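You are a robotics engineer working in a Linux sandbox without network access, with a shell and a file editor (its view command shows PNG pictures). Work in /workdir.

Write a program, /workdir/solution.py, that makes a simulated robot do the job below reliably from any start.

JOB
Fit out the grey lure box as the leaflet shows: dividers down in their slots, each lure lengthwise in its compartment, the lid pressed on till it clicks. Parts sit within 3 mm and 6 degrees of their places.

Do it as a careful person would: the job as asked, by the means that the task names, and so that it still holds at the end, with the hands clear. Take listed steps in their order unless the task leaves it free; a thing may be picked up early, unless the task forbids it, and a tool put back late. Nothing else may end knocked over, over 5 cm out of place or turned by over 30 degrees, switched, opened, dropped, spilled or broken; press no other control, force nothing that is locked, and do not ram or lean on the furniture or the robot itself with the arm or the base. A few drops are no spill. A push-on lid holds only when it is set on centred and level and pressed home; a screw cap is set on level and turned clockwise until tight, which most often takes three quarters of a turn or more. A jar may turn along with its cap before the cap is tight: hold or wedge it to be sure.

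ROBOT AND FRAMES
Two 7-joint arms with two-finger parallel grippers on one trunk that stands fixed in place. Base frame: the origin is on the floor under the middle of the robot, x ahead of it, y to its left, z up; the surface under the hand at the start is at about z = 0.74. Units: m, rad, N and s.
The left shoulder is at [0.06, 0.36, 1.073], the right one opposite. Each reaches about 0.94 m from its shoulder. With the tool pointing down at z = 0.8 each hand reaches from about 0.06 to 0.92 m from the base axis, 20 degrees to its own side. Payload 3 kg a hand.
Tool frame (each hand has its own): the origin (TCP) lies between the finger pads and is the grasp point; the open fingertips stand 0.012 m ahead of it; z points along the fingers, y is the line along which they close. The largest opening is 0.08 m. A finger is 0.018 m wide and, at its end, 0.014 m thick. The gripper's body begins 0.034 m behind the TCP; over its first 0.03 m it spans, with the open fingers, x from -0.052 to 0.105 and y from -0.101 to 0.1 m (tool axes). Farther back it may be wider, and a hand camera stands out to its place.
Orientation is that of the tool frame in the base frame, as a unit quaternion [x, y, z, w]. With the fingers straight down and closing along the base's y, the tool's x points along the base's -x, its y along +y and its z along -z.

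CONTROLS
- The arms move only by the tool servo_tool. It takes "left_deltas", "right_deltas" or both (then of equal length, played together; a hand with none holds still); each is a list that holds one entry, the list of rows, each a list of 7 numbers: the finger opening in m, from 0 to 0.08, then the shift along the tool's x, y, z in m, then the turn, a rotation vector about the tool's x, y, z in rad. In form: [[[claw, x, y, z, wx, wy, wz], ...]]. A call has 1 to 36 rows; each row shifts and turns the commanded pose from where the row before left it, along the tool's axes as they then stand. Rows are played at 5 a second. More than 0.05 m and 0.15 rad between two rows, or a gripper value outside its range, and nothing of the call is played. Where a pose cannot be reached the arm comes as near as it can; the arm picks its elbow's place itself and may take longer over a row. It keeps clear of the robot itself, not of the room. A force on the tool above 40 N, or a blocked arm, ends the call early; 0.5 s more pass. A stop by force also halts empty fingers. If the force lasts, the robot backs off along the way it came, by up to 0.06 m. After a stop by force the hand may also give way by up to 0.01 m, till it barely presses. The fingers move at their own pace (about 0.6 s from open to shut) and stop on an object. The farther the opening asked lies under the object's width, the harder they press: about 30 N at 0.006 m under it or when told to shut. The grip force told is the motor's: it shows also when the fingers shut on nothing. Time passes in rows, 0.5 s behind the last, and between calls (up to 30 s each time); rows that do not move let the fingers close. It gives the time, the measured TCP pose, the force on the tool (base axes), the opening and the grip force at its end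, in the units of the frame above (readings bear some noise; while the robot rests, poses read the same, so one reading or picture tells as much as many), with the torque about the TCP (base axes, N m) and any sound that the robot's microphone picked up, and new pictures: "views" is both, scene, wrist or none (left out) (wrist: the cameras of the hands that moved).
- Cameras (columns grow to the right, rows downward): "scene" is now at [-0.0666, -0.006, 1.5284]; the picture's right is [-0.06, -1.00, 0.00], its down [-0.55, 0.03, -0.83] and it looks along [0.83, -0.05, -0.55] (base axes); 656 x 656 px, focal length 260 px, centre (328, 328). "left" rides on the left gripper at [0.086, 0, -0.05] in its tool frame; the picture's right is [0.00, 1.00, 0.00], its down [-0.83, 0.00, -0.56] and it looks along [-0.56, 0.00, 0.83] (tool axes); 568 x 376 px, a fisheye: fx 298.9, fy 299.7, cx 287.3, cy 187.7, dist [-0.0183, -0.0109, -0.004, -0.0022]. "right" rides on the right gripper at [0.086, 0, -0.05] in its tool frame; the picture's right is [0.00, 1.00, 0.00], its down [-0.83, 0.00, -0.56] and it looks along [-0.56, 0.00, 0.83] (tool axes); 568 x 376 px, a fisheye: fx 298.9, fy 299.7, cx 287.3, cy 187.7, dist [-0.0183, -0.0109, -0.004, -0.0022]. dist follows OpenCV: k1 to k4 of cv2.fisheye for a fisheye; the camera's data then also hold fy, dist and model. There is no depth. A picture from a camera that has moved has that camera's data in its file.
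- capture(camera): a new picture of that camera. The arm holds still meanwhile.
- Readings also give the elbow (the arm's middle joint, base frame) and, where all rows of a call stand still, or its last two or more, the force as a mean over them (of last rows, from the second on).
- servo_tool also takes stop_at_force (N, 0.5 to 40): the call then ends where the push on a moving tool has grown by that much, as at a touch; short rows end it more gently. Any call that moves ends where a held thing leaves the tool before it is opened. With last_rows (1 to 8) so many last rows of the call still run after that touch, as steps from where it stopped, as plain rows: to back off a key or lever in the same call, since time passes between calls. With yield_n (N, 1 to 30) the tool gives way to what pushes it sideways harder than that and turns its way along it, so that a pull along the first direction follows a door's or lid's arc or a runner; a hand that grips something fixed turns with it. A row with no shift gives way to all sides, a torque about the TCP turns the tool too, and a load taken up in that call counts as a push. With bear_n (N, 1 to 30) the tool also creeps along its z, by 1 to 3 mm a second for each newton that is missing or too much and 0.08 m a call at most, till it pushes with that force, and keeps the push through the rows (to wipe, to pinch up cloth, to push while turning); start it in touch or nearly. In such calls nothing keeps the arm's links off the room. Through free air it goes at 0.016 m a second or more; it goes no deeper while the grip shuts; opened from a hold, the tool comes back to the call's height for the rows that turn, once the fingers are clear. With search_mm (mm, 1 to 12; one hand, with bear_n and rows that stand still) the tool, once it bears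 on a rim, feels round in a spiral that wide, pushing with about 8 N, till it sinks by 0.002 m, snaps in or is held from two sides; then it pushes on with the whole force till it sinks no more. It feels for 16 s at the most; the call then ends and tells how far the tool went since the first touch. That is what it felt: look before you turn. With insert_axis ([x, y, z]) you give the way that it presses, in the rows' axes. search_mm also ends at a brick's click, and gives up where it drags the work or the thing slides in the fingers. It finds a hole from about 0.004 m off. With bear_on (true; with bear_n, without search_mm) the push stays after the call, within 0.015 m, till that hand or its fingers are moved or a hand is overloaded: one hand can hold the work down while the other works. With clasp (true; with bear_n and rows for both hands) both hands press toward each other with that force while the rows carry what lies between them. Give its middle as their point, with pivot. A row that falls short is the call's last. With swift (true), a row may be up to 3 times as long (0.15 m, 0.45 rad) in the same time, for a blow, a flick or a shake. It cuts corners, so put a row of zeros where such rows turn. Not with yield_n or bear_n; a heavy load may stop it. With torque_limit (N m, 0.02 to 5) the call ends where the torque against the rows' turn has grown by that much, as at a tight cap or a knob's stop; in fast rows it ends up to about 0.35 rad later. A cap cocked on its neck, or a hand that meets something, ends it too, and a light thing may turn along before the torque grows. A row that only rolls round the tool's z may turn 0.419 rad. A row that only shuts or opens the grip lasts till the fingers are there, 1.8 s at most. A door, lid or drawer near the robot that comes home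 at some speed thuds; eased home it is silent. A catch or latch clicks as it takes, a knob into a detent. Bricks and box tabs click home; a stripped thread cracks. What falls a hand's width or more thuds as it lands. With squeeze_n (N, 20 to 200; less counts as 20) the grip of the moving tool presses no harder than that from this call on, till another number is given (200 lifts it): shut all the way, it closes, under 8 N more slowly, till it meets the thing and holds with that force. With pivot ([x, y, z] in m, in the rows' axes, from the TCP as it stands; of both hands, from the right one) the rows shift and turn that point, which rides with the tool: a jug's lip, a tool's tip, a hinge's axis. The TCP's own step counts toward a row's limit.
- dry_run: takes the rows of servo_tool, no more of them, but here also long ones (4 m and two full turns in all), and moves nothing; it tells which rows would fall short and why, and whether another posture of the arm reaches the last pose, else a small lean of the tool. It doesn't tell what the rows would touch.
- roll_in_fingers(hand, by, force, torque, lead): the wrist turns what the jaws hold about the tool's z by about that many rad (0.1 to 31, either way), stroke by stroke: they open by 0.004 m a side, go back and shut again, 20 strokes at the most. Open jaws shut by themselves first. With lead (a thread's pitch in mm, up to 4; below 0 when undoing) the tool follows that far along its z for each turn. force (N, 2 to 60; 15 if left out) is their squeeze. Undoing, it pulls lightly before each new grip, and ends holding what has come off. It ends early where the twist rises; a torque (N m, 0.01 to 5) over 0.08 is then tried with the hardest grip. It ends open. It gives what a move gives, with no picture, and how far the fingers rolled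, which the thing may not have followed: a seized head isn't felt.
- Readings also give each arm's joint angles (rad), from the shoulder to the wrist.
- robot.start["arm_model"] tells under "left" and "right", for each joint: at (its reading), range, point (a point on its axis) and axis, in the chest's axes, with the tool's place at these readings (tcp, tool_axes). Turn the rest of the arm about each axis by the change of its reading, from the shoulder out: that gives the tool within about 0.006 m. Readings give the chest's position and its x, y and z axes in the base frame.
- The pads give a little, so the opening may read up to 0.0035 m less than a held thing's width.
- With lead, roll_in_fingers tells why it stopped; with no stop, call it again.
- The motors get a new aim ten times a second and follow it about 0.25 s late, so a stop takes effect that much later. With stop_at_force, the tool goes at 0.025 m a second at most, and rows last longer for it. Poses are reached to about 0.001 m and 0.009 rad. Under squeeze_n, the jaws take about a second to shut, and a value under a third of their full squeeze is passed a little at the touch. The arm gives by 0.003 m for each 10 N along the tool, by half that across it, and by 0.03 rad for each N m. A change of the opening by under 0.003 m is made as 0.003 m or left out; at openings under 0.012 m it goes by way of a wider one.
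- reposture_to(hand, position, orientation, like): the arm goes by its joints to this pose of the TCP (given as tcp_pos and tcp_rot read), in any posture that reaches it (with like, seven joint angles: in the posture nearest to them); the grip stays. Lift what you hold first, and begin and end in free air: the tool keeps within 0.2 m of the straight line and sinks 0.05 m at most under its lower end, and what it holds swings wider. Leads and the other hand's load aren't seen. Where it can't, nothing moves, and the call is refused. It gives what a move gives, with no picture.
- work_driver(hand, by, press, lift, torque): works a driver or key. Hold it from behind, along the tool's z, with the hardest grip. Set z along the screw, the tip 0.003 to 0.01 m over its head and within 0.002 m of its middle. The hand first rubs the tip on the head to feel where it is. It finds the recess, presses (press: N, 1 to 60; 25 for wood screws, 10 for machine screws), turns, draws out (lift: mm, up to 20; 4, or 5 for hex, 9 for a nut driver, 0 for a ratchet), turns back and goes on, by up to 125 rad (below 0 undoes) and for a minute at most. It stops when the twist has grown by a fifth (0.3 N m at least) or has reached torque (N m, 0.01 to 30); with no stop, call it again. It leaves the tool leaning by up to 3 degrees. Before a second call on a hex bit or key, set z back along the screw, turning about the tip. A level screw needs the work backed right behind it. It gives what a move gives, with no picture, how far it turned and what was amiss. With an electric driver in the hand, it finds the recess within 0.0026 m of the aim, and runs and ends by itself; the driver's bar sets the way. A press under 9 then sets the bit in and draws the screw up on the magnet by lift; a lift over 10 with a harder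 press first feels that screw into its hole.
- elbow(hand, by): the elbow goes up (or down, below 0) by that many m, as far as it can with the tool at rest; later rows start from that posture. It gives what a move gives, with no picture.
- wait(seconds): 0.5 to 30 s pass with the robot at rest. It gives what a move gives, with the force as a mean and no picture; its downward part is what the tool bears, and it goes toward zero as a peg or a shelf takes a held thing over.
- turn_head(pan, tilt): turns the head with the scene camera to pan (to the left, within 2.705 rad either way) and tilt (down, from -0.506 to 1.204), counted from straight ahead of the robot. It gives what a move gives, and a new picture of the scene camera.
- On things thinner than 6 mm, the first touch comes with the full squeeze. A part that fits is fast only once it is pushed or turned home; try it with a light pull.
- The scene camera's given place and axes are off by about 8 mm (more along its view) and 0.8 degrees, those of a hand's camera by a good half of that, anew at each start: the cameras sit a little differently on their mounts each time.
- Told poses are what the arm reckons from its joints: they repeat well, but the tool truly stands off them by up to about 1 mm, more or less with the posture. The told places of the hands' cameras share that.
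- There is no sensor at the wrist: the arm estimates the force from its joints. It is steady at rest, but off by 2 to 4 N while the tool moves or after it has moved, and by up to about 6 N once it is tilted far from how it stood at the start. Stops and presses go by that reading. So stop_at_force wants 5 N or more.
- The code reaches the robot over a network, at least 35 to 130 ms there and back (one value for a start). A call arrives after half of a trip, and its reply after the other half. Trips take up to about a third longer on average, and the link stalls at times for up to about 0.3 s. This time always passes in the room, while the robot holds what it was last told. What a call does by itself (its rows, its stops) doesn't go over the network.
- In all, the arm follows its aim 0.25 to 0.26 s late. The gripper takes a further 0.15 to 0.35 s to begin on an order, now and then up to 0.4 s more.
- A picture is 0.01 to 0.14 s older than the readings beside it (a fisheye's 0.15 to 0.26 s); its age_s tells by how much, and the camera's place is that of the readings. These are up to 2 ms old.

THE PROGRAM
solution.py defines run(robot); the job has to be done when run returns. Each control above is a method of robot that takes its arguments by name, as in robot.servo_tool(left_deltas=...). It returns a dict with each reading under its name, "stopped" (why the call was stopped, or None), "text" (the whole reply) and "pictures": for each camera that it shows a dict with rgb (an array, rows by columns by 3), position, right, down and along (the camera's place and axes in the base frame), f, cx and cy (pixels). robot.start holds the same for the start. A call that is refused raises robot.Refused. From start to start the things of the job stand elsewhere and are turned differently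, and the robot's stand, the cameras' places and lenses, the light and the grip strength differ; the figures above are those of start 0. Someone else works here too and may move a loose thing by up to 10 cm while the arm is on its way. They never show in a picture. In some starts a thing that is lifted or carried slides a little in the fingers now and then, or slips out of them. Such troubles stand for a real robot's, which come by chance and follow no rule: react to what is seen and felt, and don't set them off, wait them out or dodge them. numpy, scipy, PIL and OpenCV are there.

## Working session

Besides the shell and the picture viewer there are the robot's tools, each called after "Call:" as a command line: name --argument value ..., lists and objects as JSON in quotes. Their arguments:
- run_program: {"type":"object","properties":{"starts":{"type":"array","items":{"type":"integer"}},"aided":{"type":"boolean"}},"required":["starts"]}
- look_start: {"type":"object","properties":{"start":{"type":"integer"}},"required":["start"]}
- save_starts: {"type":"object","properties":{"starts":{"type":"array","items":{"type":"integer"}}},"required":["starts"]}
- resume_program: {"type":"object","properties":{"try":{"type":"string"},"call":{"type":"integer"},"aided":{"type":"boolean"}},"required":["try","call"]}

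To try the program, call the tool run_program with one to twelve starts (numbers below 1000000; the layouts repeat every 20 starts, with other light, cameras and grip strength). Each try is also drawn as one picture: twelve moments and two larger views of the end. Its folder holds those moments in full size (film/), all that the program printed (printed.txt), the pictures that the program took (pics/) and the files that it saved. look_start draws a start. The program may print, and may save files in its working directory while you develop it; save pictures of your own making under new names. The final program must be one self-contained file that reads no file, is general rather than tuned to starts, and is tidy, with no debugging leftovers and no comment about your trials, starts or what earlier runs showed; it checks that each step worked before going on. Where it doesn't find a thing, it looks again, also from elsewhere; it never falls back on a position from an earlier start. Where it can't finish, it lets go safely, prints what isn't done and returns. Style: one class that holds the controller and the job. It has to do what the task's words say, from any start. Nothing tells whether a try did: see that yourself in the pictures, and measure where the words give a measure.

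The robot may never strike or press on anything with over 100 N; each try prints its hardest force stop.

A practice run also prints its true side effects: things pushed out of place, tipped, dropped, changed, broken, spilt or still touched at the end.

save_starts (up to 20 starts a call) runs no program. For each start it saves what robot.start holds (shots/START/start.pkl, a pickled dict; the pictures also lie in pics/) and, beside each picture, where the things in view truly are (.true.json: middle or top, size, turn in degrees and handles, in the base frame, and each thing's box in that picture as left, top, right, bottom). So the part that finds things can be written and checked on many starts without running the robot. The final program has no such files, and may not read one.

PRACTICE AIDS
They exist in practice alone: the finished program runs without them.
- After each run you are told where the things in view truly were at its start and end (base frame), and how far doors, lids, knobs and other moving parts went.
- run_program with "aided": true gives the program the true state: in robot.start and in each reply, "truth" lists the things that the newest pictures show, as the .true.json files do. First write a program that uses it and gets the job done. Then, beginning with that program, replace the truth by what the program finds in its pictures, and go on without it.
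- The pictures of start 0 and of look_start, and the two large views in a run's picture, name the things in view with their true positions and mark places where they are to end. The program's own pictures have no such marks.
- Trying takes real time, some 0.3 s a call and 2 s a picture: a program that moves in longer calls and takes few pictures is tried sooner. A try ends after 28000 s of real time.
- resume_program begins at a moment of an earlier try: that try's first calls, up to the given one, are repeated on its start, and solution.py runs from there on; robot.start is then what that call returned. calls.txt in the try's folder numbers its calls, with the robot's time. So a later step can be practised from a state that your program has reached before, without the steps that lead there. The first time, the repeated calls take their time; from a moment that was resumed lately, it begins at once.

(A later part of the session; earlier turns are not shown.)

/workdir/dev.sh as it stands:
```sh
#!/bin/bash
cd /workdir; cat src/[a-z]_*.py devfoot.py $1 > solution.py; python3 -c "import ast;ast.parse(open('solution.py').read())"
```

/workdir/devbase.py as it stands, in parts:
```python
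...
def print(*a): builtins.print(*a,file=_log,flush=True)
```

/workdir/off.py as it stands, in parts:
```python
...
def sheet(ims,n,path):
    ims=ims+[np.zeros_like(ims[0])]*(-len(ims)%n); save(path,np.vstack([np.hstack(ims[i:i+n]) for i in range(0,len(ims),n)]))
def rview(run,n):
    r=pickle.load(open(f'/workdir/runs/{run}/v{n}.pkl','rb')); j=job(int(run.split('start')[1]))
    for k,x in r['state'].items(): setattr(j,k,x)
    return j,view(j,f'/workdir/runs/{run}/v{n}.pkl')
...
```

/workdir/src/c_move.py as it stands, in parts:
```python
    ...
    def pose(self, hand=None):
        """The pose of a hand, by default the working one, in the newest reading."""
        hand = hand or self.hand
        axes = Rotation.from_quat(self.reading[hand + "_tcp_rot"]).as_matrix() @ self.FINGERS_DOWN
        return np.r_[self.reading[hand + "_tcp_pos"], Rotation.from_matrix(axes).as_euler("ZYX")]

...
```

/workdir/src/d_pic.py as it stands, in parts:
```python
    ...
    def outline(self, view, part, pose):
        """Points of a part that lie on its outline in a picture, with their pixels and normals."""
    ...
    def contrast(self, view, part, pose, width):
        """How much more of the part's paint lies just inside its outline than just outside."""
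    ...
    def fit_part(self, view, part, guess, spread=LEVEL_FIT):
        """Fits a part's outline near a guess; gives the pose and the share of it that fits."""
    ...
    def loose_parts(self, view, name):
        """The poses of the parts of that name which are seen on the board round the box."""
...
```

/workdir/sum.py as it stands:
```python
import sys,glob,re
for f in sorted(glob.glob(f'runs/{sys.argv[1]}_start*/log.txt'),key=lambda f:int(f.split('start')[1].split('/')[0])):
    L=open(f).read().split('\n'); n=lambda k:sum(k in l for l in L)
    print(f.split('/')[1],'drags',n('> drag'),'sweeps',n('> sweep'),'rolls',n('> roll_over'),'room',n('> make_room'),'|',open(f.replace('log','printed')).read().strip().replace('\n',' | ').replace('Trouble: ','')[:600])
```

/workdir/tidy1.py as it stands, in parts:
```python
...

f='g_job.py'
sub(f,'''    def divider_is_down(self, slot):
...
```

View /workdir/v/o.png

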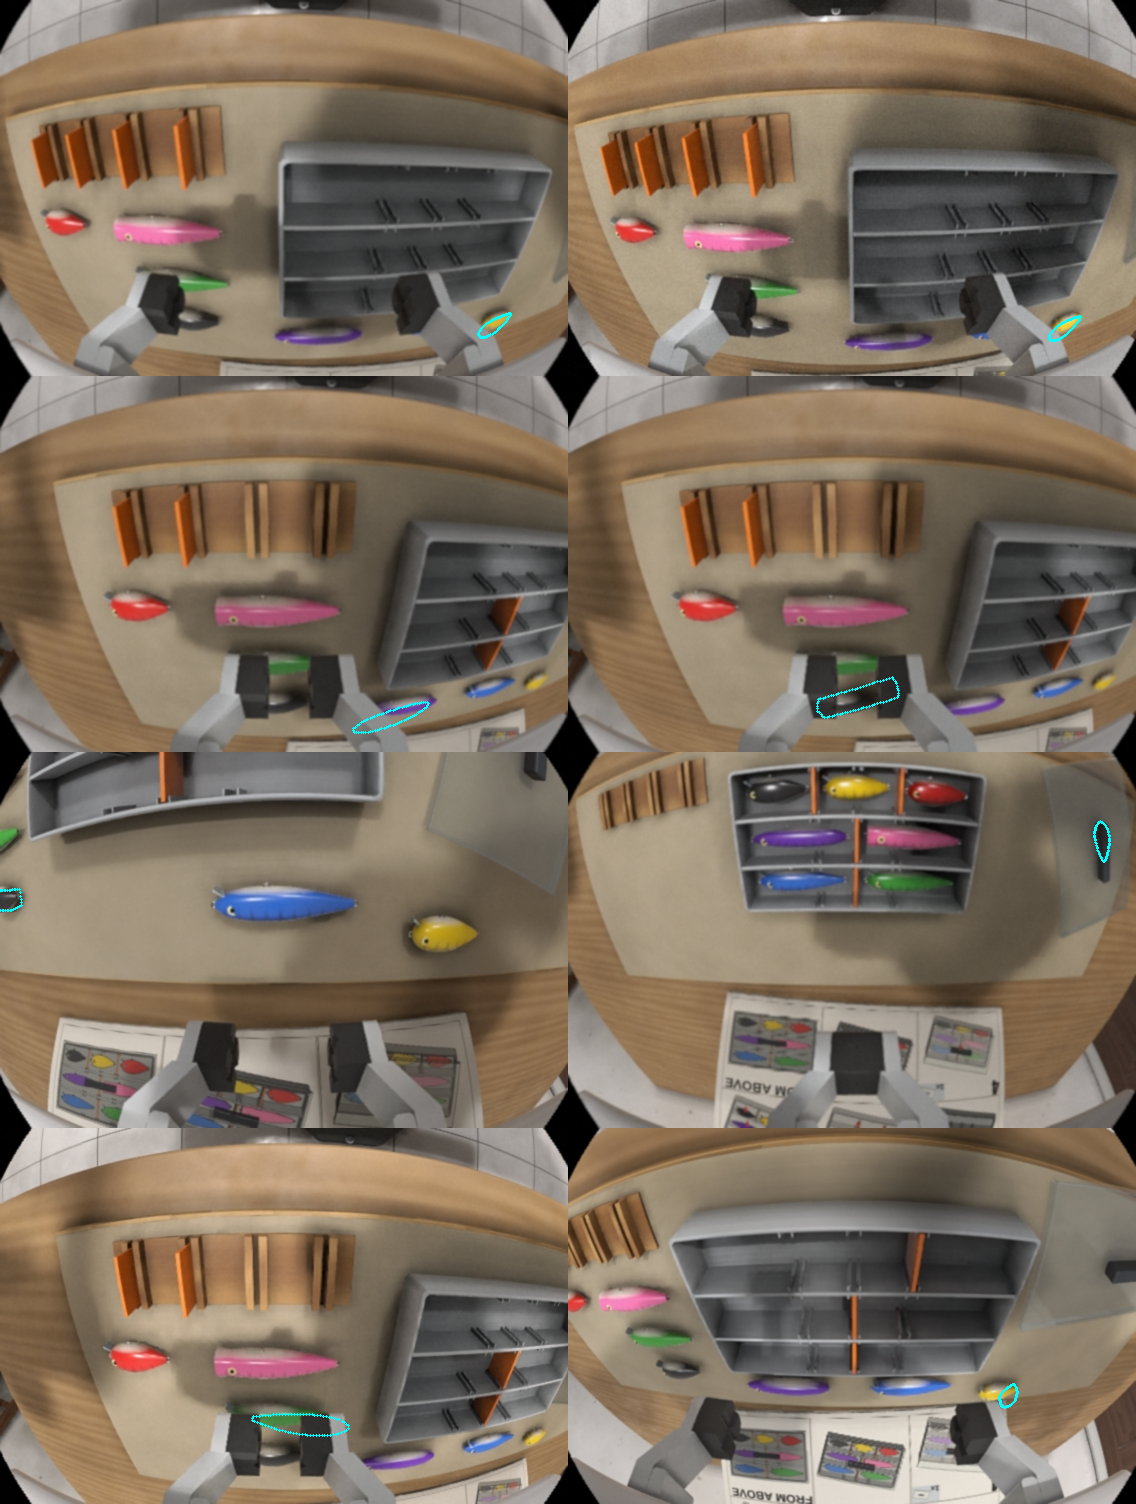

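```bash
cd /workdir && python3 - <<'E'
import re,glob
for f in sorted(glob.glob('src/[a-z]_*.py')):
    s=open(f).read()
    s=s.strip('\n')+'\n'
    s=re.sub(r'\n\n\n(    def )',r'\n\n\1',s)
    if not f.endswith('g_job.py'): s+='\n'
    open(f,'w').write(s)
E
cat src/[a-z]_*.py > /tmp/final.py; python3 -m pyflakes /tmp/final.py 2>&1 | head; python3 -m pycodestyle --max-line-length=100 /tmp/final.py 2>&1 | head; grep -n -B2 -A1 '# -----' /tmp/final.py | head -60; rm -rf src_ctx9; cp -r src src_ctx9; ./dev.sh
```

```text
python3.13: No module named pyflakes
python3.13: No module named pycodestyle
116-        self.troubled = False
117-
118:    # ------------------------------------------------------------------ geometry
119-
--
158-        return (np.asarray(points) - pose[:3]) @ self.axes(pose)
159-
160:    # ------------------------------------------------------------------ the parts and their places
161-    # A part's model holds: its paint, points that span its outline, its size, the height of its
--
216-        return self.racked + [self.slot_pose(slot) for slot in self.filled]
217-
218:    # ------------------------------------------------------------------ moving
219-
--
324-            self.change_to(min(self.SIDE, key=lambda hand: self.stretch(hand, *spots)))
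325-
326:    # ------------------------------------------------------------------ pictures
327-
--
409-        return points, pixels, self.sample(view.open, pixels) > 0.5
410-
411:    # ------------------------------------------------------------------ fitting edges
412-
--
462-        return values(least_squares(cost, (guess - prior)[free] / spread[free], max_nfev=12).x)
463-
464:    # ------------------------------------------------------------------ cameras
465-
--
516-            self.mount[hand] = state[:6].copy()
517-
518:    # ------------------------------------------------------------------ seeing the box
519-
--
601-        return max(fits, key=lambda fit: fit[0])[1]
602-
603:    # ------------------------------------------------------------------ seeing the loose parts
604-
--
785-        return np.array([xs[end], across @ ys / max(across.sum(), 1e-6), depth])
786-
787:    # ------------------------------------------------------------------ looking for things
788-
--
872-        raise RuntimeError(f"no loose {name} is in sight")
873-
874:    # ------------------------------------------------------------------ handling parts
875-
--
978-        return [*min(ways, key=cost), over(x, y)]
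979-
980:    # ------------------------------------------------------------------ pushing lures about
981-
--
1131-        return bool(push)
1132-
1133:    # ------------------------------------------------------------------ a divider that has fallen
1134-    # It is first laid flat in a free place. From there one hand takes it by its edges and holds it
--
```

Call:
run_program --starts '[112,114,115,116,117,118,119]' --aided true

```text
start 112: the program ran to its end; ended at 493 s after 350 calls; force stops 0; side effects: none; picture: runs/060_start112/film.png
truly, at the start (base frame, m): orange divider middle [0.408, -0.115, 0.771], turned -90.0 degrees; orange divider middle [0.408, -0.157, 0.771], turned -90.0 degrees; orange divider middle [0.408, -0.199, 0.771], turned -90.0 degrees; orange divider middle [0.408, -0.241, 0.771], turned -90.0 degrees; green minnow lure middle [0.53, -0.145, 0.762], turned -75.0 degrees; blue minnow lure middle [0.605, 0.11, 0.762], turned -75.0 degrees; pink popper lure middle [0.475, -0.145, 0.763], turned -88.0 degrees; purple pencil lure middle [0.605, -0.02, 0.762], turned -74.0 degrees; red crankbait lure middle [0.475, -0.255, 0.763], turned -80.0 degrees; yellow crankbait lure middle [0.625, 0.22, 0.763], turned -80.0 degrees; black crankbait lure middle [0.585, -0.145, 0.763], turned -80.0 degrees; clear lid middle [0.458, 0.343, 0.767], turned 24.0 degrees; grey lure box middle [0.475, 0.05, 0.771], turned -90.0 degrees; lure packing board middle [0.52, 0.05, 0.753], turned -90.0 degrees; lure box leaflet middle [0.811, 0.065, 0.873], turned -95.0 degrees
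truly, at the end (base frame, m): orange divider middle [0.519, 0.049, 0.772], turned -90.0 degrees; orange divider middle [0.475, 0.049, 0.772], turned -90.0 degrees; orange divider middle [0.431, 0.085, 0.772], turned -90.0 degrees; orange divider middle [0.431, 0.014, 0.772], turned -90.0 degrees; green minnow lure middle [0.519, 0.102, 0.766], turned -74.0 degrees; blue minnow lure middle [0.52, -0.002, 0.766], turned -74.0 degrees; pink popper lure middle [0.475, 0.102, 0.767], turned -89.0 degrees; purple pencil lure middle [0.475, -0.003, 0.766], turned -74.0 degrees; red crankbait lure middle [0.431, 0.12, 0.767], turned -80.0 degrees; yellow crankbait lure middle [0.43, 0.05, 0.767], turned -79.0 degrees; black crankbait lure middle [0.431, -0.021, 0.767], turned -80.0 degrees; clear lid middle [0.475, 0.049, 0.794], turned 90.0 degrees
The box is fitted out.

start 114: the program ran to its end; ended at 500 s after 366 calls; force stops 1, the hardest at 40 N; side effects: none; picture: runs/060_start114/film.png
truly, at the start (base frame, m): orange divider middle [0.508, -0.115, 0.771], turned -90.0 degrees; orange divider middle [0.508, -0.157, 0.771], turned -90.0 degrees; orange divider middle [0.508, -0.199, 0.771], turned -90.0 degrees; orange divider middle [0.508, -0.241, 0.771], turned -90.0 degrees; green minnow lure middle [0.63, -0.145, 0.762], turned -73.0 degrees; blue minnow lure middle [0.705, 0.11, 0.762], turned -73.0 degrees; pink popper lure middle [0.575, -0.145, 0.763], turned -88.0 degrees; purple pencil lure middle [0.705, -0.02, 0.762], turned -72.0 degrees; red crankbait lure middle [0.575, -0.255, 0.763], turned -79.0 degrees; yellow crankbait lure middle [0.725, 0.22, 0.763], turned -79.0 degrees; black crankbait lure middle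 [0.685, -0.145, 0.763], turned -79.0 degrees; clear lid middle [0.53, 0.296, 0.767], turned 99.0 degrees; grey lure box middle [0.575, 0.05, 0.771], turned -90.0 degrees; lure packing board middle [0.62, 0.05, 0.753], turned -90.0 degrees; lure box leaflet middle [0.9, 0.063, 0.873], turned -86.0 degrees
truly, at the end (base frame, m): orange divider middle [0.618, 0.05, 0.772], turned -90.0 degrees; orange divider middle [0.574, 0.05, 0.772], turned -90.0 degrees; orange divider middle [0.531, 0.085, 0.772], turned -90.0 degrees; orange divider middle [0.53, 0.015, 0.772], turned -90.0 degrees; green minnow lure middle [0.619, 0.104, 0.766], turned -76.0 degrees; blue minnow lure middle [0.619, -0.002, 0.766], turned -76.0 degrees; pink popper lure middle [0.575, 0.102, 0.767], turned -89.0 degrees; purple pencil lure middle [0.575, -0.003, 0.766], turned -76.0 degrees; red crankbait lure middle [0.53, 0.12, 0.767], turned -82.0 degrees; yellow crankbait lure middle [0.53, 0.049, 0.767], turned -82.0 degrees; black crankbait lure middle [0.53, -0.021, 0.767], turned -82.0 degrees; clear lid middle [0.574, 0.05, 0.794], turned 90.0 degrees
Trouble: the divider slid in the fingers
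The box is fitted out.

start 115: the program ran to its end; ended at 469 s after 344 calls; force stops 0; side effects: none; picture: runs/060_start115/film.png
truly, at the start (base frame, m): orange divider middle [0.558, -0.065, 0.771], turned -90.0 degrees; orange divider middle [0.558, -0.107, 0.771], turned -90.0 degrees; orange divider middle [0.558, -0.149, 0.771], turned -90.0 degrees; orange divider middle [0.558, -0.191, 0.771], turned -90.0 degrees; green minnow lure middle [0.68, -0.095, 0.762], turned -73.0 degrees; blue minnow lure middle [0.755, 0.16, 0.762], turned -73.0 degrees; pink popper lure middle [0.625, -0.095, 0.763], turned -88.0 degrees; purple pencil lure middle [0.755, 0.03, 0.762], turned -73.0 degrees; red crankbait lure middle [0.625, -0.205, 0.763], turned -79.0 degrees; yellow crankbait lure middle [0.775, 0.27, 0.763], turned -79.0 degrees; black crankbait lure middle [0.735, -0.095, 0.763], turned -79.0 degrees; clear lid middle [0.585, 0.425, 0.767], turned -81.0 degrees; grey lure box middle [0.625, 0.1, 0.771], turned -90.0 degrees; lure packing board middle [0.67, 0.1, 0.753], turned -90.0 degrees
truly, at the end (base frame, m): orange divider middle [0.67, 0.101, 0.772], turned -90.0 degrees; orange divider middle [0.625, 0.101, 0.772], turned -90.0 degrees; orange divider middle [0.581, 0.136, 0.772], turned -90.0 degrees; orange divider middle [0.582, 0.066, 0.772], turned -90.0 degrees; green minnow lure middle [0.67, 0.154, 0.766], turned -75.0 degrees; blue minnow lure middle [0.67, 0.048, 0.766], turned -75.0 degrees; pink popper lure middle [0.625, 0.153, 0.767], turned -89.0 degrees; purple pencil lure middle [0.626, 0.048, 0.766], turned -74.0 degrees; red crankbait lure middle [0.581, 0.171, 0.767], turned -79.0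 degrees; yellow crankbait lure middle [0.581, 0.101, 0.767], turned -80.0 degrees; black crankbait lure middle [0.581, 0.029, 0.767], turned -83.0 degrees; clear lid middle [0.625, 0.101, 0.794], turned -90.0 degrees
The box is fitted out.

start 116: the program ran to its end; ended at 446 s after 348 calls; force stops 0; side effects: none; picture: runs/060_start116/film.png
truly, at the start (base frame, m): orange divider middle [0.458, -0.165, 0.771], turned -90.0 degrees; orange divider middle [0.458, -0.207, 0.771], turned -90.0 degrees; orange divider middle [0.458, -0.249, 0.771], turned -90.0 degrees; orange divider middle [0.458, -0.291, 0.771], turned -90.0 degrees; green minnow lure middle [0.58, -0.195, 0.762], turned -74.0 degrees; blue minnow lure middle [0.655, 0.06, 0.762], turned -74.0 degrees; pink popper lure middle [0.525, -0.195, 0.763], turned -88.0 degrees; purple pencil lure middle [0.655, -0.07, 0.762], turned -74.0 degrees; red crankbait lure middle [0.525, -0.305, 0.763], turned -80.0 degrees; yellow crankbait lure middle [0.675, 0.17, 0.763], turned -80.0 degrees; black crankbait lure middle [0.635, -0.195, 0.763], turned -80.0 degrees; clear lid middle [0.501, 0.32, 0.767], turned -63.0 degrees; grey lure box middle [0.525, 0.0, 0.771], turned -90.0 degrees; lure packing board middle [0.57, 0.0, 0.753], turned -90.0 degrees; lure box leaflet middle [0.865, -0.028, 0.873], turned -97.0 degrees
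truly, at the end (base frame, m): orange divider middle [0.569, 0.0, 0.772], turned -90.0 degrees; orange divider middle [0.526, 0.001, 0.772], turned -90.0 degrees; orange divider middle [0.481, 0.036, 0.772], turned -90.0 degrees; orange divider middle [0.481, -0.034, 0.772], turned -90.0 degrees; green minnow lure middle [0.57, 0.053, 0.766], turned -75.0 degrees; blue minnow lure middle [0.57, -0.053, 0.766], turned -75.0 degrees; pink popper lure middle [0.525, 0.053, 0.767], turned -89.0 degrees; purple pencil lure middle [0.526, -0.053, 0.766], turned -75.0 degrees; red crankbait lure middle [0.481, 0.071, 0.767], turned -80.0 degrees; yellow crankbait lure middle [0.481, 0.001, 0.767], turned -79.0 degrees; black crankbait lure middle [0.481, -0.071, 0.767], turned -81.0 degrees; clear lid middle [0.525, 0.001, 0.794], turned -90.0 degrees
Trouble: the purple left the fingers
The box is fitted out.

start 117: the program ran to its end; ended at 426 s after 329 calls; force stops 0; side effects: none; picture: runs/060_start117/film.png
truly, at the start (base frame, m): orange divider middle [0.458, -0.065, 0.771], turned -90.0 degrees; orange divider middle [0.458, -0.107, 0.771], turned -90.0 degrees; orange divider middle [0.458, -0.149, 0.771], turned -90.0 degrees; orange divider middle [0.458, -0.191, 0.771], turned -90.0 degrees; green minnow lure middle [0.58, -0.095, 0.762], turned -74.0 degrees; blue minnow lure middle [0.655, 0.16, 0.762], turned -74.0 degrees; pink popper lure middle [0.525, -0.095, 0.763], turned -88.0 degrees; purple pencil lure middle [0.655, 0.03, 0.762], turned -74.0 degrees; red crankbait lure middle [0.525, -0.205, 0.763], turned -80.0 degrees; yellow crankbait lure middle [0.675, 0.27, 0.763], turned -80.0 degrees; black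 crankbait lure middle [0.635, -0.095, 0.763], turned -80.0 degrees; clear lid middle [0.502, 0.375, 0.767], turned -103.0 degrees; grey lure box middle [0.525, 0.1, 0.771], turned -90.0 degrees; lure packing board middle [0.57, 0.1, 0.753], turned -90.0 degrees; lure box leaflet middle [0.846, 0.148, 0.873], turned -93.0 degrees
truly, at the end (base frame, m): orange divider middle [0.569, 0.1, 0.772], turned -90.0 degrees; orange divider middle [0.525, 0.1, 0.772], turned -90.0 degrees; orange divider middle [0.48, 0.136, 0.772], turned -90.0 degrees; orange divider middle [0.481, 0.065, 0.772], turned -90.0 degrees; green minnow lure middle [0.569, 0.153, 0.766], turned -74.0 degrees; blue minnow lure middle [0.569, 0.048, 0.766], turned -74.0 degrees; pink popper lure middle [0.524, 0.154, 0.767], turned -89.0 degrees; purple pencil lure middle [0.525, 0.047, 0.766], turned -74.0 degrees; red crankbait lure middle [0.48, 0.17, 0.767], turned -80.0 degrees; yellow crankbait lure middle [0.481, 0.1, 0.767], turned -79.0 degrees; black crankbait lure middle [0.48, 0.029, 0.767], turned -79.0 degrees; clear lid middle [0.525, 0.1, 0.794], turned -90.0 degrees
The box is fitted out.

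start 118: the program ran to its end; ended at 505 s after 372 calls; force stops 0; side effects: none; picture: runs/060_start118/film.png
truly, at the start (base frame, m): orange divider middle [0.508, -0.015, 0.771], turned -90.0 degrees; orange divider middle [0.508, -0.057, 0.771], turned -90.0 degrees; orange divider middle [0.508, -0.099, 0.771], turned -90.0 degrees; orange divider middle [0.508, -0.141, 0.771], turned -90.0 degrees; green minnow lure middle [0.63, -0.045, 0.762], turned -75.0 degrees; blue minnow lure middle [0.705, 0.21, 0.762], turned -75.0 degrees; pink popper lure middle [0.575, -0.045, 0.763], turned -88.0 degrees; purple pencil lure middle [0.705, 0.08, 0.762], turned -75.0 degrees; red crankbait lure middle [0.575, -0.155, 0.763], turned -80.0 degrees; yellow crankbait lure middle [0.725, 0.32, 0.763], turned -80.0 degrees; black crankbait lure middle [0.685, -0.045, 0.763], turned -80.0 degrees; clear lid middle [0.564, 0.41, 0.767], turned -80.0 degrees; grey lure box middle [0.575, 0.15, 0.771], turned -90.0 degrees; lure packing board middle [0.62, 0.15, 0.753], turned -90.0 degrees
truly, at the end (base frame, m): orange divider middle [0.618, 0.151, 0.772], turned -90.0 degrees; orange divider middle [0.573, 0.151, 0.772], turned -90.0 degrees; orange divider middle [0.529, 0.186, 0.772], turned -90.0 degrees; orange divider middle [0.529, 0.116, 0.772], turned -90.0 degrees; green minnow lure middle [0.618, 0.203, 0.766], turned -74.0 degrees; blue minnow lure middle [0.617, 0.098, 0.766], turned -74.0 degrees; pink popper lure middle [0.574, 0.203, 0.767], turned -89.0 degrees; purple pencil lure middle [0.574, 0.097, 0.766], turned -73.0 degrees; red crankbait lure middle [0.53, 0.222, 0.767], turned -79.0 degrees; yellow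 crankbait lure middle [0.529, 0.15, 0.767], turned -78.0 degrees; black crankbait lure middle [0.53, 0.081, 0.767], turned -82.0 degrees; clear lid middle [0.574, 0.151, 0.794], turned -90.0 degrees
The box is fitted out.

start 119: the program ran to its end; ended at 465 s after 345 calls; force stops 0; side effects: none; picture: runs/060_start119/film.png
truly, at the start (base frame, m): orange divider middle [0.408, -0.065, 0.771], turned -90.0 degrees; orange divider middle [0.408, -0.107, 0.771], turned -90.0 degrees; orange divider middle [0.408, -0.149, 0.771], turned -90.0 degrees; orange divider middle [0.408, -0.191, 0.771], turned -90.0 degrees; green minnow lure middle [0.53, -0.095, 0.762], turned -72.0 degrees; blue minnow lure middle [0.605, 0.16, 0.762], turned -72.0 degrees; pink popper lure middle [0.475, -0.095, 0.763], turned -88.0 degrees; purple pencil lure middle [0.605, 0.03, 0.762], turned -71.0 degrees; red crankbait lure middle [0.475, -0.205, 0.763], turned -78.0 degrees; yellow crankbait lure middle [0.625, 0.27, 0.763], turned -78.0 degrees; black crankbait lure middle [0.585, -0.095, 0.763], turned -78.0 degrees; clear lid middle [0.416, 0.393, 0.766], turned -87.0 degrees; grey lure box middle [0.475, 0.1, 0.771], turned -90.0 degrees; lure packing board middle [0.52, 0.1, 0.753], turned -90.0 degrees; lure box leaflet middle [0.814, 0.175, 0.873], turned -82.0 degrees
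truly, at the end (base frame, m): orange divider middle [0.519, 0.099, 0.772], turned -90.0 degrees; orange divider middle [0.476, 0.099, 0.772], turned -90.0 degrees; orange divider middle [0.431, 0.134, 0.772], turned -90.0 degrees; orange divider middle [0.431, 0.064, 0.772], turned -90.0 degrees; green minnow lure middle [0.519, 0.152, 0.766], turned -74.0 degrees; blue minnow lure middle [0.519, 0.046, 0.766], turned -74.0 degrees; pink popper lure middle [0.475, 0.151, 0.767], turned -89.0 degrees; purple pencil lure middle [0.476, 0.047, 0.766], turned -74.0 degrees; red crankbait lure middle [0.431, 0.169, 0.767], turned -80.0 degrees; yellow crankbait lure middle [0.431, 0.099, 0.767], turned -79.0 degrees; black crankbait lure middle [0.431, 0.027, 0.767], turned -81.0 degrees; clear lid middle [0.475, 0.099, 0.794], turned -90.0 degrees
The box is fitted out.
```

```bash
cd /workdir && python3 sum.py 060; grep -n -B14 -A8 '\* play' runs/060_start114/log.txt | cut -c1-220 | head -90; grep -n -i 'force\|stopped' runs/060_start114/calls.txt | grep -v 'as was asked' | head
```

```text
060_start112 drags 9 sweeps 1 rolls 0 room 1 | The box is fitted out.
060_start114 drags 8 sweeps 0 rolls 0 room 1 | the divider slid in the fingers | The box is fitted out.
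060_start115 drags 8 sweeps 0 rolls 0 room 1 | The box is fitted out.
060_start116 drags 7 sweeps 0 rolls 0 room 1 | the purple left the fingers | The box is fitted out.
060_start117 drags 9 sweeps 0 rolls 0 room 1 | The box is fitted out.
060_start118 drags 7 sweeps 0 rolls 0 room 9 | The box is fitted out.
060_start119 drags 9 sweeps 0 rolls 1 room 1 | The box is fitted out.
223-< centre_lure  = False 
224-> centre_lure (yellow) t 466.3 left q [0.5 0.4 0.1] max q1 0.74
225- - see_box (v89) = None [574.   49.  788.6] yaw 0.36 TRUE est-true [-0.  -1.   0.6] rel.b
226- - packed_lure (v89, yellow) = [-44.6  -0.4 767.6 -89.4] err [-0.1 -0.1 -0.   0.2] TRUE est-true [-0.6 -0.4  0.6] rel.box [-44.  -1.] yaw -79.0 tilt 90 z [0.758, 0.776]
227-< centre_lure  = True 
228-> close_lid () t 467.7 left q [0.4 0.6 0.1] max q1 0.74
229- - find (lid) = [-43.5 247.  772.3  99.4] 
230-   - lower (0.7703, 6, 0.0015) = True at [-43.8 247.4 776.8 -80.5  -0.    0.2] F [-0.5, -0.4, -0.1] 
231-  - touch_down ([-44.1 246.9 778.3 -80.7   0.    0. ], 0.001) = None at [-43.8 247.2 777.6 -80.5  -0.    0.3]
232- - pick_up (lid, [-43.5 247.  772.3  99.4]) = [-44.1 246.9 771.6  99.3] gap 0.0139
233- - seat_in_hand (v92, black, [-0.4 -0.4  6.   0. ]) = [-1.2 -0.   6.   0. ] TRUE est-true [ 0.4 -0.9  4.6] rel.box [-44. 246.] yaw 99.0 tilt 0 z [0.754, 0.78]
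234- - see_box (v93) = None [573.6  50.1 789.6] yaw 0.21 TRUE est-true [-0.4  0.1  1.6] rel.b
235- - seat_in_hand (v93, black, [-1.2 -0.   6.   0. ]) = [-1.3  0.   6.   0. ] TRUE est-true [-0.7 -1.5  4.6] rel.box [ 0. 44.] yaw 90.0 tilt 0 z [0.826, 0.854]
236- - lower (0.7989, 6, 0.003) = True at [  0.9  -0.  806.1 -89.5  -0.2  -0. ] F [1.0, -0.9, 1.2] 
237:  * play stopped in row 9 (left hand): the force on the tool passed its limit at 40 N (the readings are from after the stop); the commanded pose is now the measured one ['heard: snap'] [  0.9   0.1 803.7 -89.6  -0.2 
238- - lower (0.7861, 25, 0.002) = True at [  0.9   0.1 803.7 -89.6  -0.2  -0. ] F [0.6, -1.1, 1.7] ['heard: snap']
239-< close_lid  = True 
240-> withdraw () t 493.1 left q [0.3 0.6 0.3] max q1 0.74
```

```bash
cd /workdir && grep -n -E '> pack_lure|make_room|> push|- find |Trouble|!' runs/060_start118/log.txt | cut -c1-170 | head -70
```

```text
8: - find (divider) = [ -68.4 -165.9  771.5  180.3] 
18: - find (divider) = [ -66.7 -208.4  771.5   -0.8] 
28: - find (divider) = [ -68.3 -248.2  771.5   -3.5] 
40: - find (divider) = [ -69.  -289.9  771.5  176.7] 
51:> pack_lure (purple) t 100.4 left q [0.  0.5 0.3] max q1 0.58
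52: - find (purple) = [132.1 -69.2 762.5 -90. ] 
53: > make_room (purple, [132.1 -69.2 762.5 -90. ]) t 102.4 left q [0.2 0.9 0.3] max q1 0.58
54: < make_room  = False 
63:> pack_lure (blue) t 126.3 left q [0.1 0.6 0.3] max q1 0.58
64: - find (blue) = [132.1  59.7 762.  -90.2] 
73:> pack_lure (black) t 150.9 left q [0.2 0.7 0.3] max q1 0.58
77: - find (black) = [ 107.  -196.9  774.3  -91.2] 
78: > make_room (black, [ 107.  -196.9  774.3  -91.2]) t 168.9 right q [0.3 0.9 0.2] max q1 0.69
79: < make_room  = False 
88:> pack_lure (green) t 193.1 right q [0.5 0.8 0.2] max q1 0.69
89: - find (green) = [  51.6 -196.9  773.3  -91.1] 
90: > make_room (green, [  51.6 -196.9  773.3  -91.1]) t 200.3 left q [-0.3 -0.5 -0.1] max q1 0.69
91:  > push ([626.   -3.4 767.3], [ -0.6 -29.    0. ], 0) t 200.3 left q [-0.3 -0.5 -0.1] max q1 0.69
93: < make_room  = True 
95:> pack_lure (green) t 212.0 left q [0.3 0.7 0.3] max q1 0.69
96: - find (green) = [  52.2 -201.2  773.3  -90.3] 
97: > make_room (green, [  52.2 -201.2  773.3  -90.3]) t 213.4 left q [0.4 0.9 0.3] max q1 0.69
98:  > push ([626.1  -7.7 767.3], [ -0.2 -29.    0. ], 0) t 213.4 left q [0.4 0.9 0.3] max q1 0.69
100: < make_room  = True 
102:> pack_lure (green) t 223.4 left q [0.3 0.7 0.3] max q1 0.69
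103: - find (green) = [  52.6 -214.   773.3  -91.2] 
104: > make_room (green, [  52.6 -214.   773.3  -91.2]) t 224.8 left q [0.4 0.9 0.3] max q1 0.69
105:  > push ([627.1 -20.6 767.3], [ -0.4 -17.    0. ], 0) t 224.8 left q [0.4 0.9 0.3] max q1 0.69
107: < make_room  = True 
109:> pack_lure (green) t 234.1 left q [0.3 0.7 0.3] max q1 0.69
110: - find (green) = [  52.4 -213.6  773.3  -88.2] 
111: > make_room (green, [  52.4 -213.6  773.3  -88.2]) t 235.6 left q [0.4 0.9 0.3] max q1 0.69
112:  > push ([624.7 -20.1 767.3], [  0.7 -23.    0. ], 0) t 235.6 left q [0.4 0.9 0.3] max q1 0.69
114: < make_room  = True 
116:> pack_lure (green) t 245.2 left q [0.4 0.7 0.3] max q1 0.69
117: - find (green) = [  53.2 -218.2  773.3  -87.8] 
118: > make_room (green, [  53.2 -218.2  773.3  -87.8]) t 246.6 left q [0.4 0.9 0.3] max q1 0.69
119:  > push ([625.1 -24.8 767.3], [  0.8 -20.    0. ], 0) t 246.6 left q [0.4 0.9 0.3] max q1 0.69
121: < make_room  = True 
123:> pack_lure (green) t 255.9 left q [0.4 0.7 0.3] max q1 0.69
124: - find (green) = [  53.3 -222.3  773.3  -87.7] 
133:> pack_lure (pink) t 283.8 left q [-0.   0.6  0.3] max q1 0.69
134: - find (pink) = [   2.6 -194.8  763.5  -90. ] 
135: > make_room (pink, [   2.6 -194.8  763.5  -90. ]) t 286.4 left q [0.3 0.7 0.4] max q1 0.69
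136: < make_room  = False 
145:> pack_lure (red) t 313.2 left q [-0.1  0.5  0.3] max q1 0.69
146: - find (red) = [   2.2 -304.9  763.   -91. ] 
156:> pack_lure (yellow) t 343.4 left q [-0.2  0.4  0.4] max q1 0.69
157: - find (yellow) = [152.  169.7 763.  -91.6] 
158: > make_room (yellow, [152.  169.7 763.  -91.6]) t 345.6 left q [-0.2  0.8  0.3] max q1 0.69
159:  > push ([737.4 319.4 756. ], [-26.    0.7   0. ], 0.01337) t 345.6 left q [-0.2  0.8  0.3] max q1 0.69
161: < make_room  = True 
163:> pack_lure (yellow) t 355.6 left q [-0.2  0.7  0.3] max q1 0.69
164: - find (yellow) = [127.2 171.  763.  -93.9] 
251: - find (lid) = [ -9.1 260.4 772.3 -80.4] 
```

```bash
cd /workdir && sed -n 60,90p runs/060_start118/log.txt | cut -c1-170; cat > t48.py <<'E'
from off import *
run='060_start118'
prev=None
for n in range(8,100):
    try: j,v=rview(run,n)
    except Exception: break
    s=(j.seen.get('lid'),j.seen.get('black'))
    k=tuple(None if x is None else tuple(np.round(x[:3]*200)) for x in s)
    if k!=prev: print(n,[None if x is None else x*[1000,1000,1000,57] for x in s],v.hand,v.pose[:3])
    prev=k
E
python3 t48.py
```

```text
 - see_box (v30) = None [572.9 150.8 789.3] yaw -0.18 TRUE est-true [-1.1  0.8  1.3] rel.b
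 - packed_lure (v30, purple) = [ -1.4 -53.5 767.8 -89.7] err [-1.2 -0.5 -0.   0.4] TRUE est-true [-0.5  0.2  1.8] rel.box [ -2. -53.] yaw -84.0 tilt 90 z [0.758, 0.775]
< pack_lure  = True 
> pack_lure (blue) t 126.3 left q [0.1 0.6 0.3] max q1 0.58
 - find (blue) = [132.1  59.7 762.  -90.2] 
   - lower (0.759, 6, 0.0015) = True at [130.7  51.  766.5 -90.6  -0.2   0.2] F [1.2, -1.0, -0.5] 
  - touch_down ([131.4  50.9 767.  -90.9   0.    0. ], 0.001) = None at [131.   50.9 767.8 -90.6  -0.2   0.2]
 - pick_up (blue, [132.1  59.7 762.  -90.2]) = [131.5  60.9 762.8 -90.9] gap 0.0201
 - seat_in_hand (v33, blue, [10.   0.2  5.1  0. ]) = [ 8.9 -0.8  5.1  0. ] TRUE est-true [-0.6  0.6  0.8] rel.box [130.  60.] yaw -89.0 tilt 90 z [0.754, 0.77]
 - seat_in_hand (v34, blue, [ 8.9 -0.8  5.1  0. ], [-0. -0. -0.  0.  0.  0.  0.]) = [ 9.5 -0.9  5.1  0. ] TRUE est-true [-0.6  1.1  1.1] rel.box [ 43. -54.] yaw -170.0 ti
 - see_box (v35) = None [572.9 151.  788.9] yaw -0.12 TRUE est-true [-1.1  1.   0.9] rel.b
 - packed_lure (v35, blue) = [ 43.4 -53.4 766.9 -90.4] err [-1.  -0.3 -0.  -0.3] TRUE est-true [-0.7  0.6  0.9] rel.box [ 43. -53.] yaw -118.0 tilt 90 z [0.758, 0.774]
< pack_lure  = True 
> pack_lure (black) t 150.9 left q [0.2 0.7 0.3] max q1 0.58
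  > find_box () t 155.7 right q [-0.1 -0.5 -0.3] max q1 0.58
   - see_box (v40) = None [573.8 151.8 788.7] yaw -0.01 TRUE est-true [-0.2  1.8  0.7] rel.b
  < find_box  = v40 
 - find (black) = [ 107.  -196.9  774.3  -91.2] 
 > make_room (black, [ 107.  -196.9  774.3  -91.2]) t 168.9 right q [0.3 0.9 0.2] max q1 0.69
 < make_room  = False 
   - lower (0.7703, 6, 0.0015) = False at [ 110.3 -208.3  769.6   93.9   -0.1    0.1] F [-0.2, -0.3, 1.4] 
  - touch_down ([ 110.5 -208.4  778.3   93.8    0.     0. ], 0.001) = None at [ 110.3 -208.2  770.6   93.9   -0.1    0.1]
 - pick_up (black, [ 107.  -196.9  774.3  -91.2]) = [ 110.1 -202.4  766.6  -86.2] gap 0.0231
 - seat_in_hand (v44, black, [  -5.7   -0.3    3.8 3141.6]) = [ -10.2   -0.2    3.8 3141.6] TRUE est-true [ 0.5 -2.2  3.6] rel.box [ 109. -194.] yaw -168.0 tilt 90 z [0.7
 - seat_in_hand (v45, black, [ -10.2   -0.2    3.8 3141.6], [-0. -0. -0.  0.  0.  0.  0.]) = [  -9.6   -0.     3.8 3141.6] TRUE est-true [-0.3 -2.5  3.4] rel.box [-44. -6
 - see_box (v46) = None [573.6 150.5 788.6] yaw 0.13 TRUE est-true [-0.4  0.5  0.6] rel.b
 - packed_lure (v46, black) = [-44.9 -63.8 767.6 -89.9] err [-0.5  7.   0.   0. ] TRUE est-true [-0.2  0.7  0.6] rel.box [-45. -64.] yaw -3.0 tilt 90 z [0.758, 0.776]
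< pack_lure  = True 
> pack_lure (green) t 193.1 right q [0.5 0.8 0.2] max q1 0.69
 - find (green) = [  51.6 -196.9  773.3  -91.1] 
 > make_room (green, [  51.6 -196.9  773.3  -91.1]) t 200.3 left q [-0.3 -0.5 -0.1] max q1 0.69
8 [array([564.88, 412.55, 772.3 ,  98.06]), array([686.63, -45.12, 763.  , -89.96])] left [0.62 0.15 0.82]
15 [array([660.01, -44.95, 782.27, 284.55]), array([668.01, -36.89, 774.3 , -58.13])] left [ 0.51 -0.1   0.83]
27 [array([660.01, -44.95, 782.27, 284.55]), array([684.24, -40.14, 774.3 , 275.43])] left [0.7  0.08 0.82]
42 [array([660.01, -44.95, 782.27, 284.55]), array([680.8 , -45.16, 774.3 , -90.75])] right [ 0.68 -0.05  0.83]
46 [array([660.01, -44.95, 782.27, 284.55]), array([529.31,  81.08, 767.65, -89.55])] right [0.58 0.08 0.83]
88 [array([629.17, 201.37, 789.56,  88.25]), array([529.31,  81.08, 767.65, -89.55])] left [0.65 0.2  0.9 ]
89 [array([563.77, 412.38, 772.3 , -80.43]), array([529.31,  81.08, 767.65, -89.55])] left [0.58 0.41 0.88]
```

```bash
cd /workdir && cat > t49.py <<'E'
from off import *
run='060_start118'; ims=[]
for n in (14,86,87,88):
    j,v=rview(run,n); j.lid_out=n>80
    F=j.loose_parts(v,'lid'); part=j.parts['lid']
    im=np.clip(v.rgb,0,255).astype(np.uint8).copy()
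    for f in F:
        print(n,f*[1000,1000,1000,57],j.fit_part(v,part,f)[1],j.contrast(v,part,f,4))
        _,px,_=j.outline(v,part,f)
        for p in px: cv2.circle(im,(int(p[0]),int(p[1])),1,(0,255,255),-1)
    ims.append(im)
sheet(ims,2,'v/o.png')
E
python3 t49.py; sed -n 246,254p runs/060_start118/log.txt | cut -c1-170
```

```text
14 [659.04 -44.95 782.88 105.45] 0.6579667733438509 0.5764196014404297
87 [629.17 201.37 789.56  88.25] 0.9082235968228929 0.7956243661733774
88 [563.77 412.38 772.3  -80.43] 0.9476346459235483 0.6620530925813268
> centre_lure (yellow) t 466.4 left q [0.1 0.3 0.3] max q1 0.69
 - see_box (v86) = None [573.2 150.  789.5] yaw -0.13 TRUE est-true [-0.8 -0.   1.5] rel.b
 - packed_lure (v86, yellow) = [-44.8  -0.3 768.5 -89.8] err [-0.3 -0.4  0.   0.3] TRUE est-true [-0.6 -0.3  1.5] rel.box [-45.   0.] yaw -78.0 tilt 90 z [0.758, 0.776]
< centre_lure  = True 
> close_lid () t 467.6 left q [0.  0.5 0.4] max q1 0.69
 - find (lid) = [ -9.1 260.4 772.3 -80.4] 
   - lower (0.7703, 6, 0.0015) = True at [ -9.9 260.3 776.3 -80.5   0.1  -0.1] F [-0.3, -1.1, -0.1] 
  - touch_down ([ -9.2 259.8 778.3 -80.5   0.    0. ], 0.001) = None at [ -9.6 260.2 777.6 -80.5   0.1  -0.1]
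 - pick_up (lid, [ -9.1 260.4 772.3 -80.4]) = [ -9.2 259.8 771.6 -80.5] gap 0.0136
```

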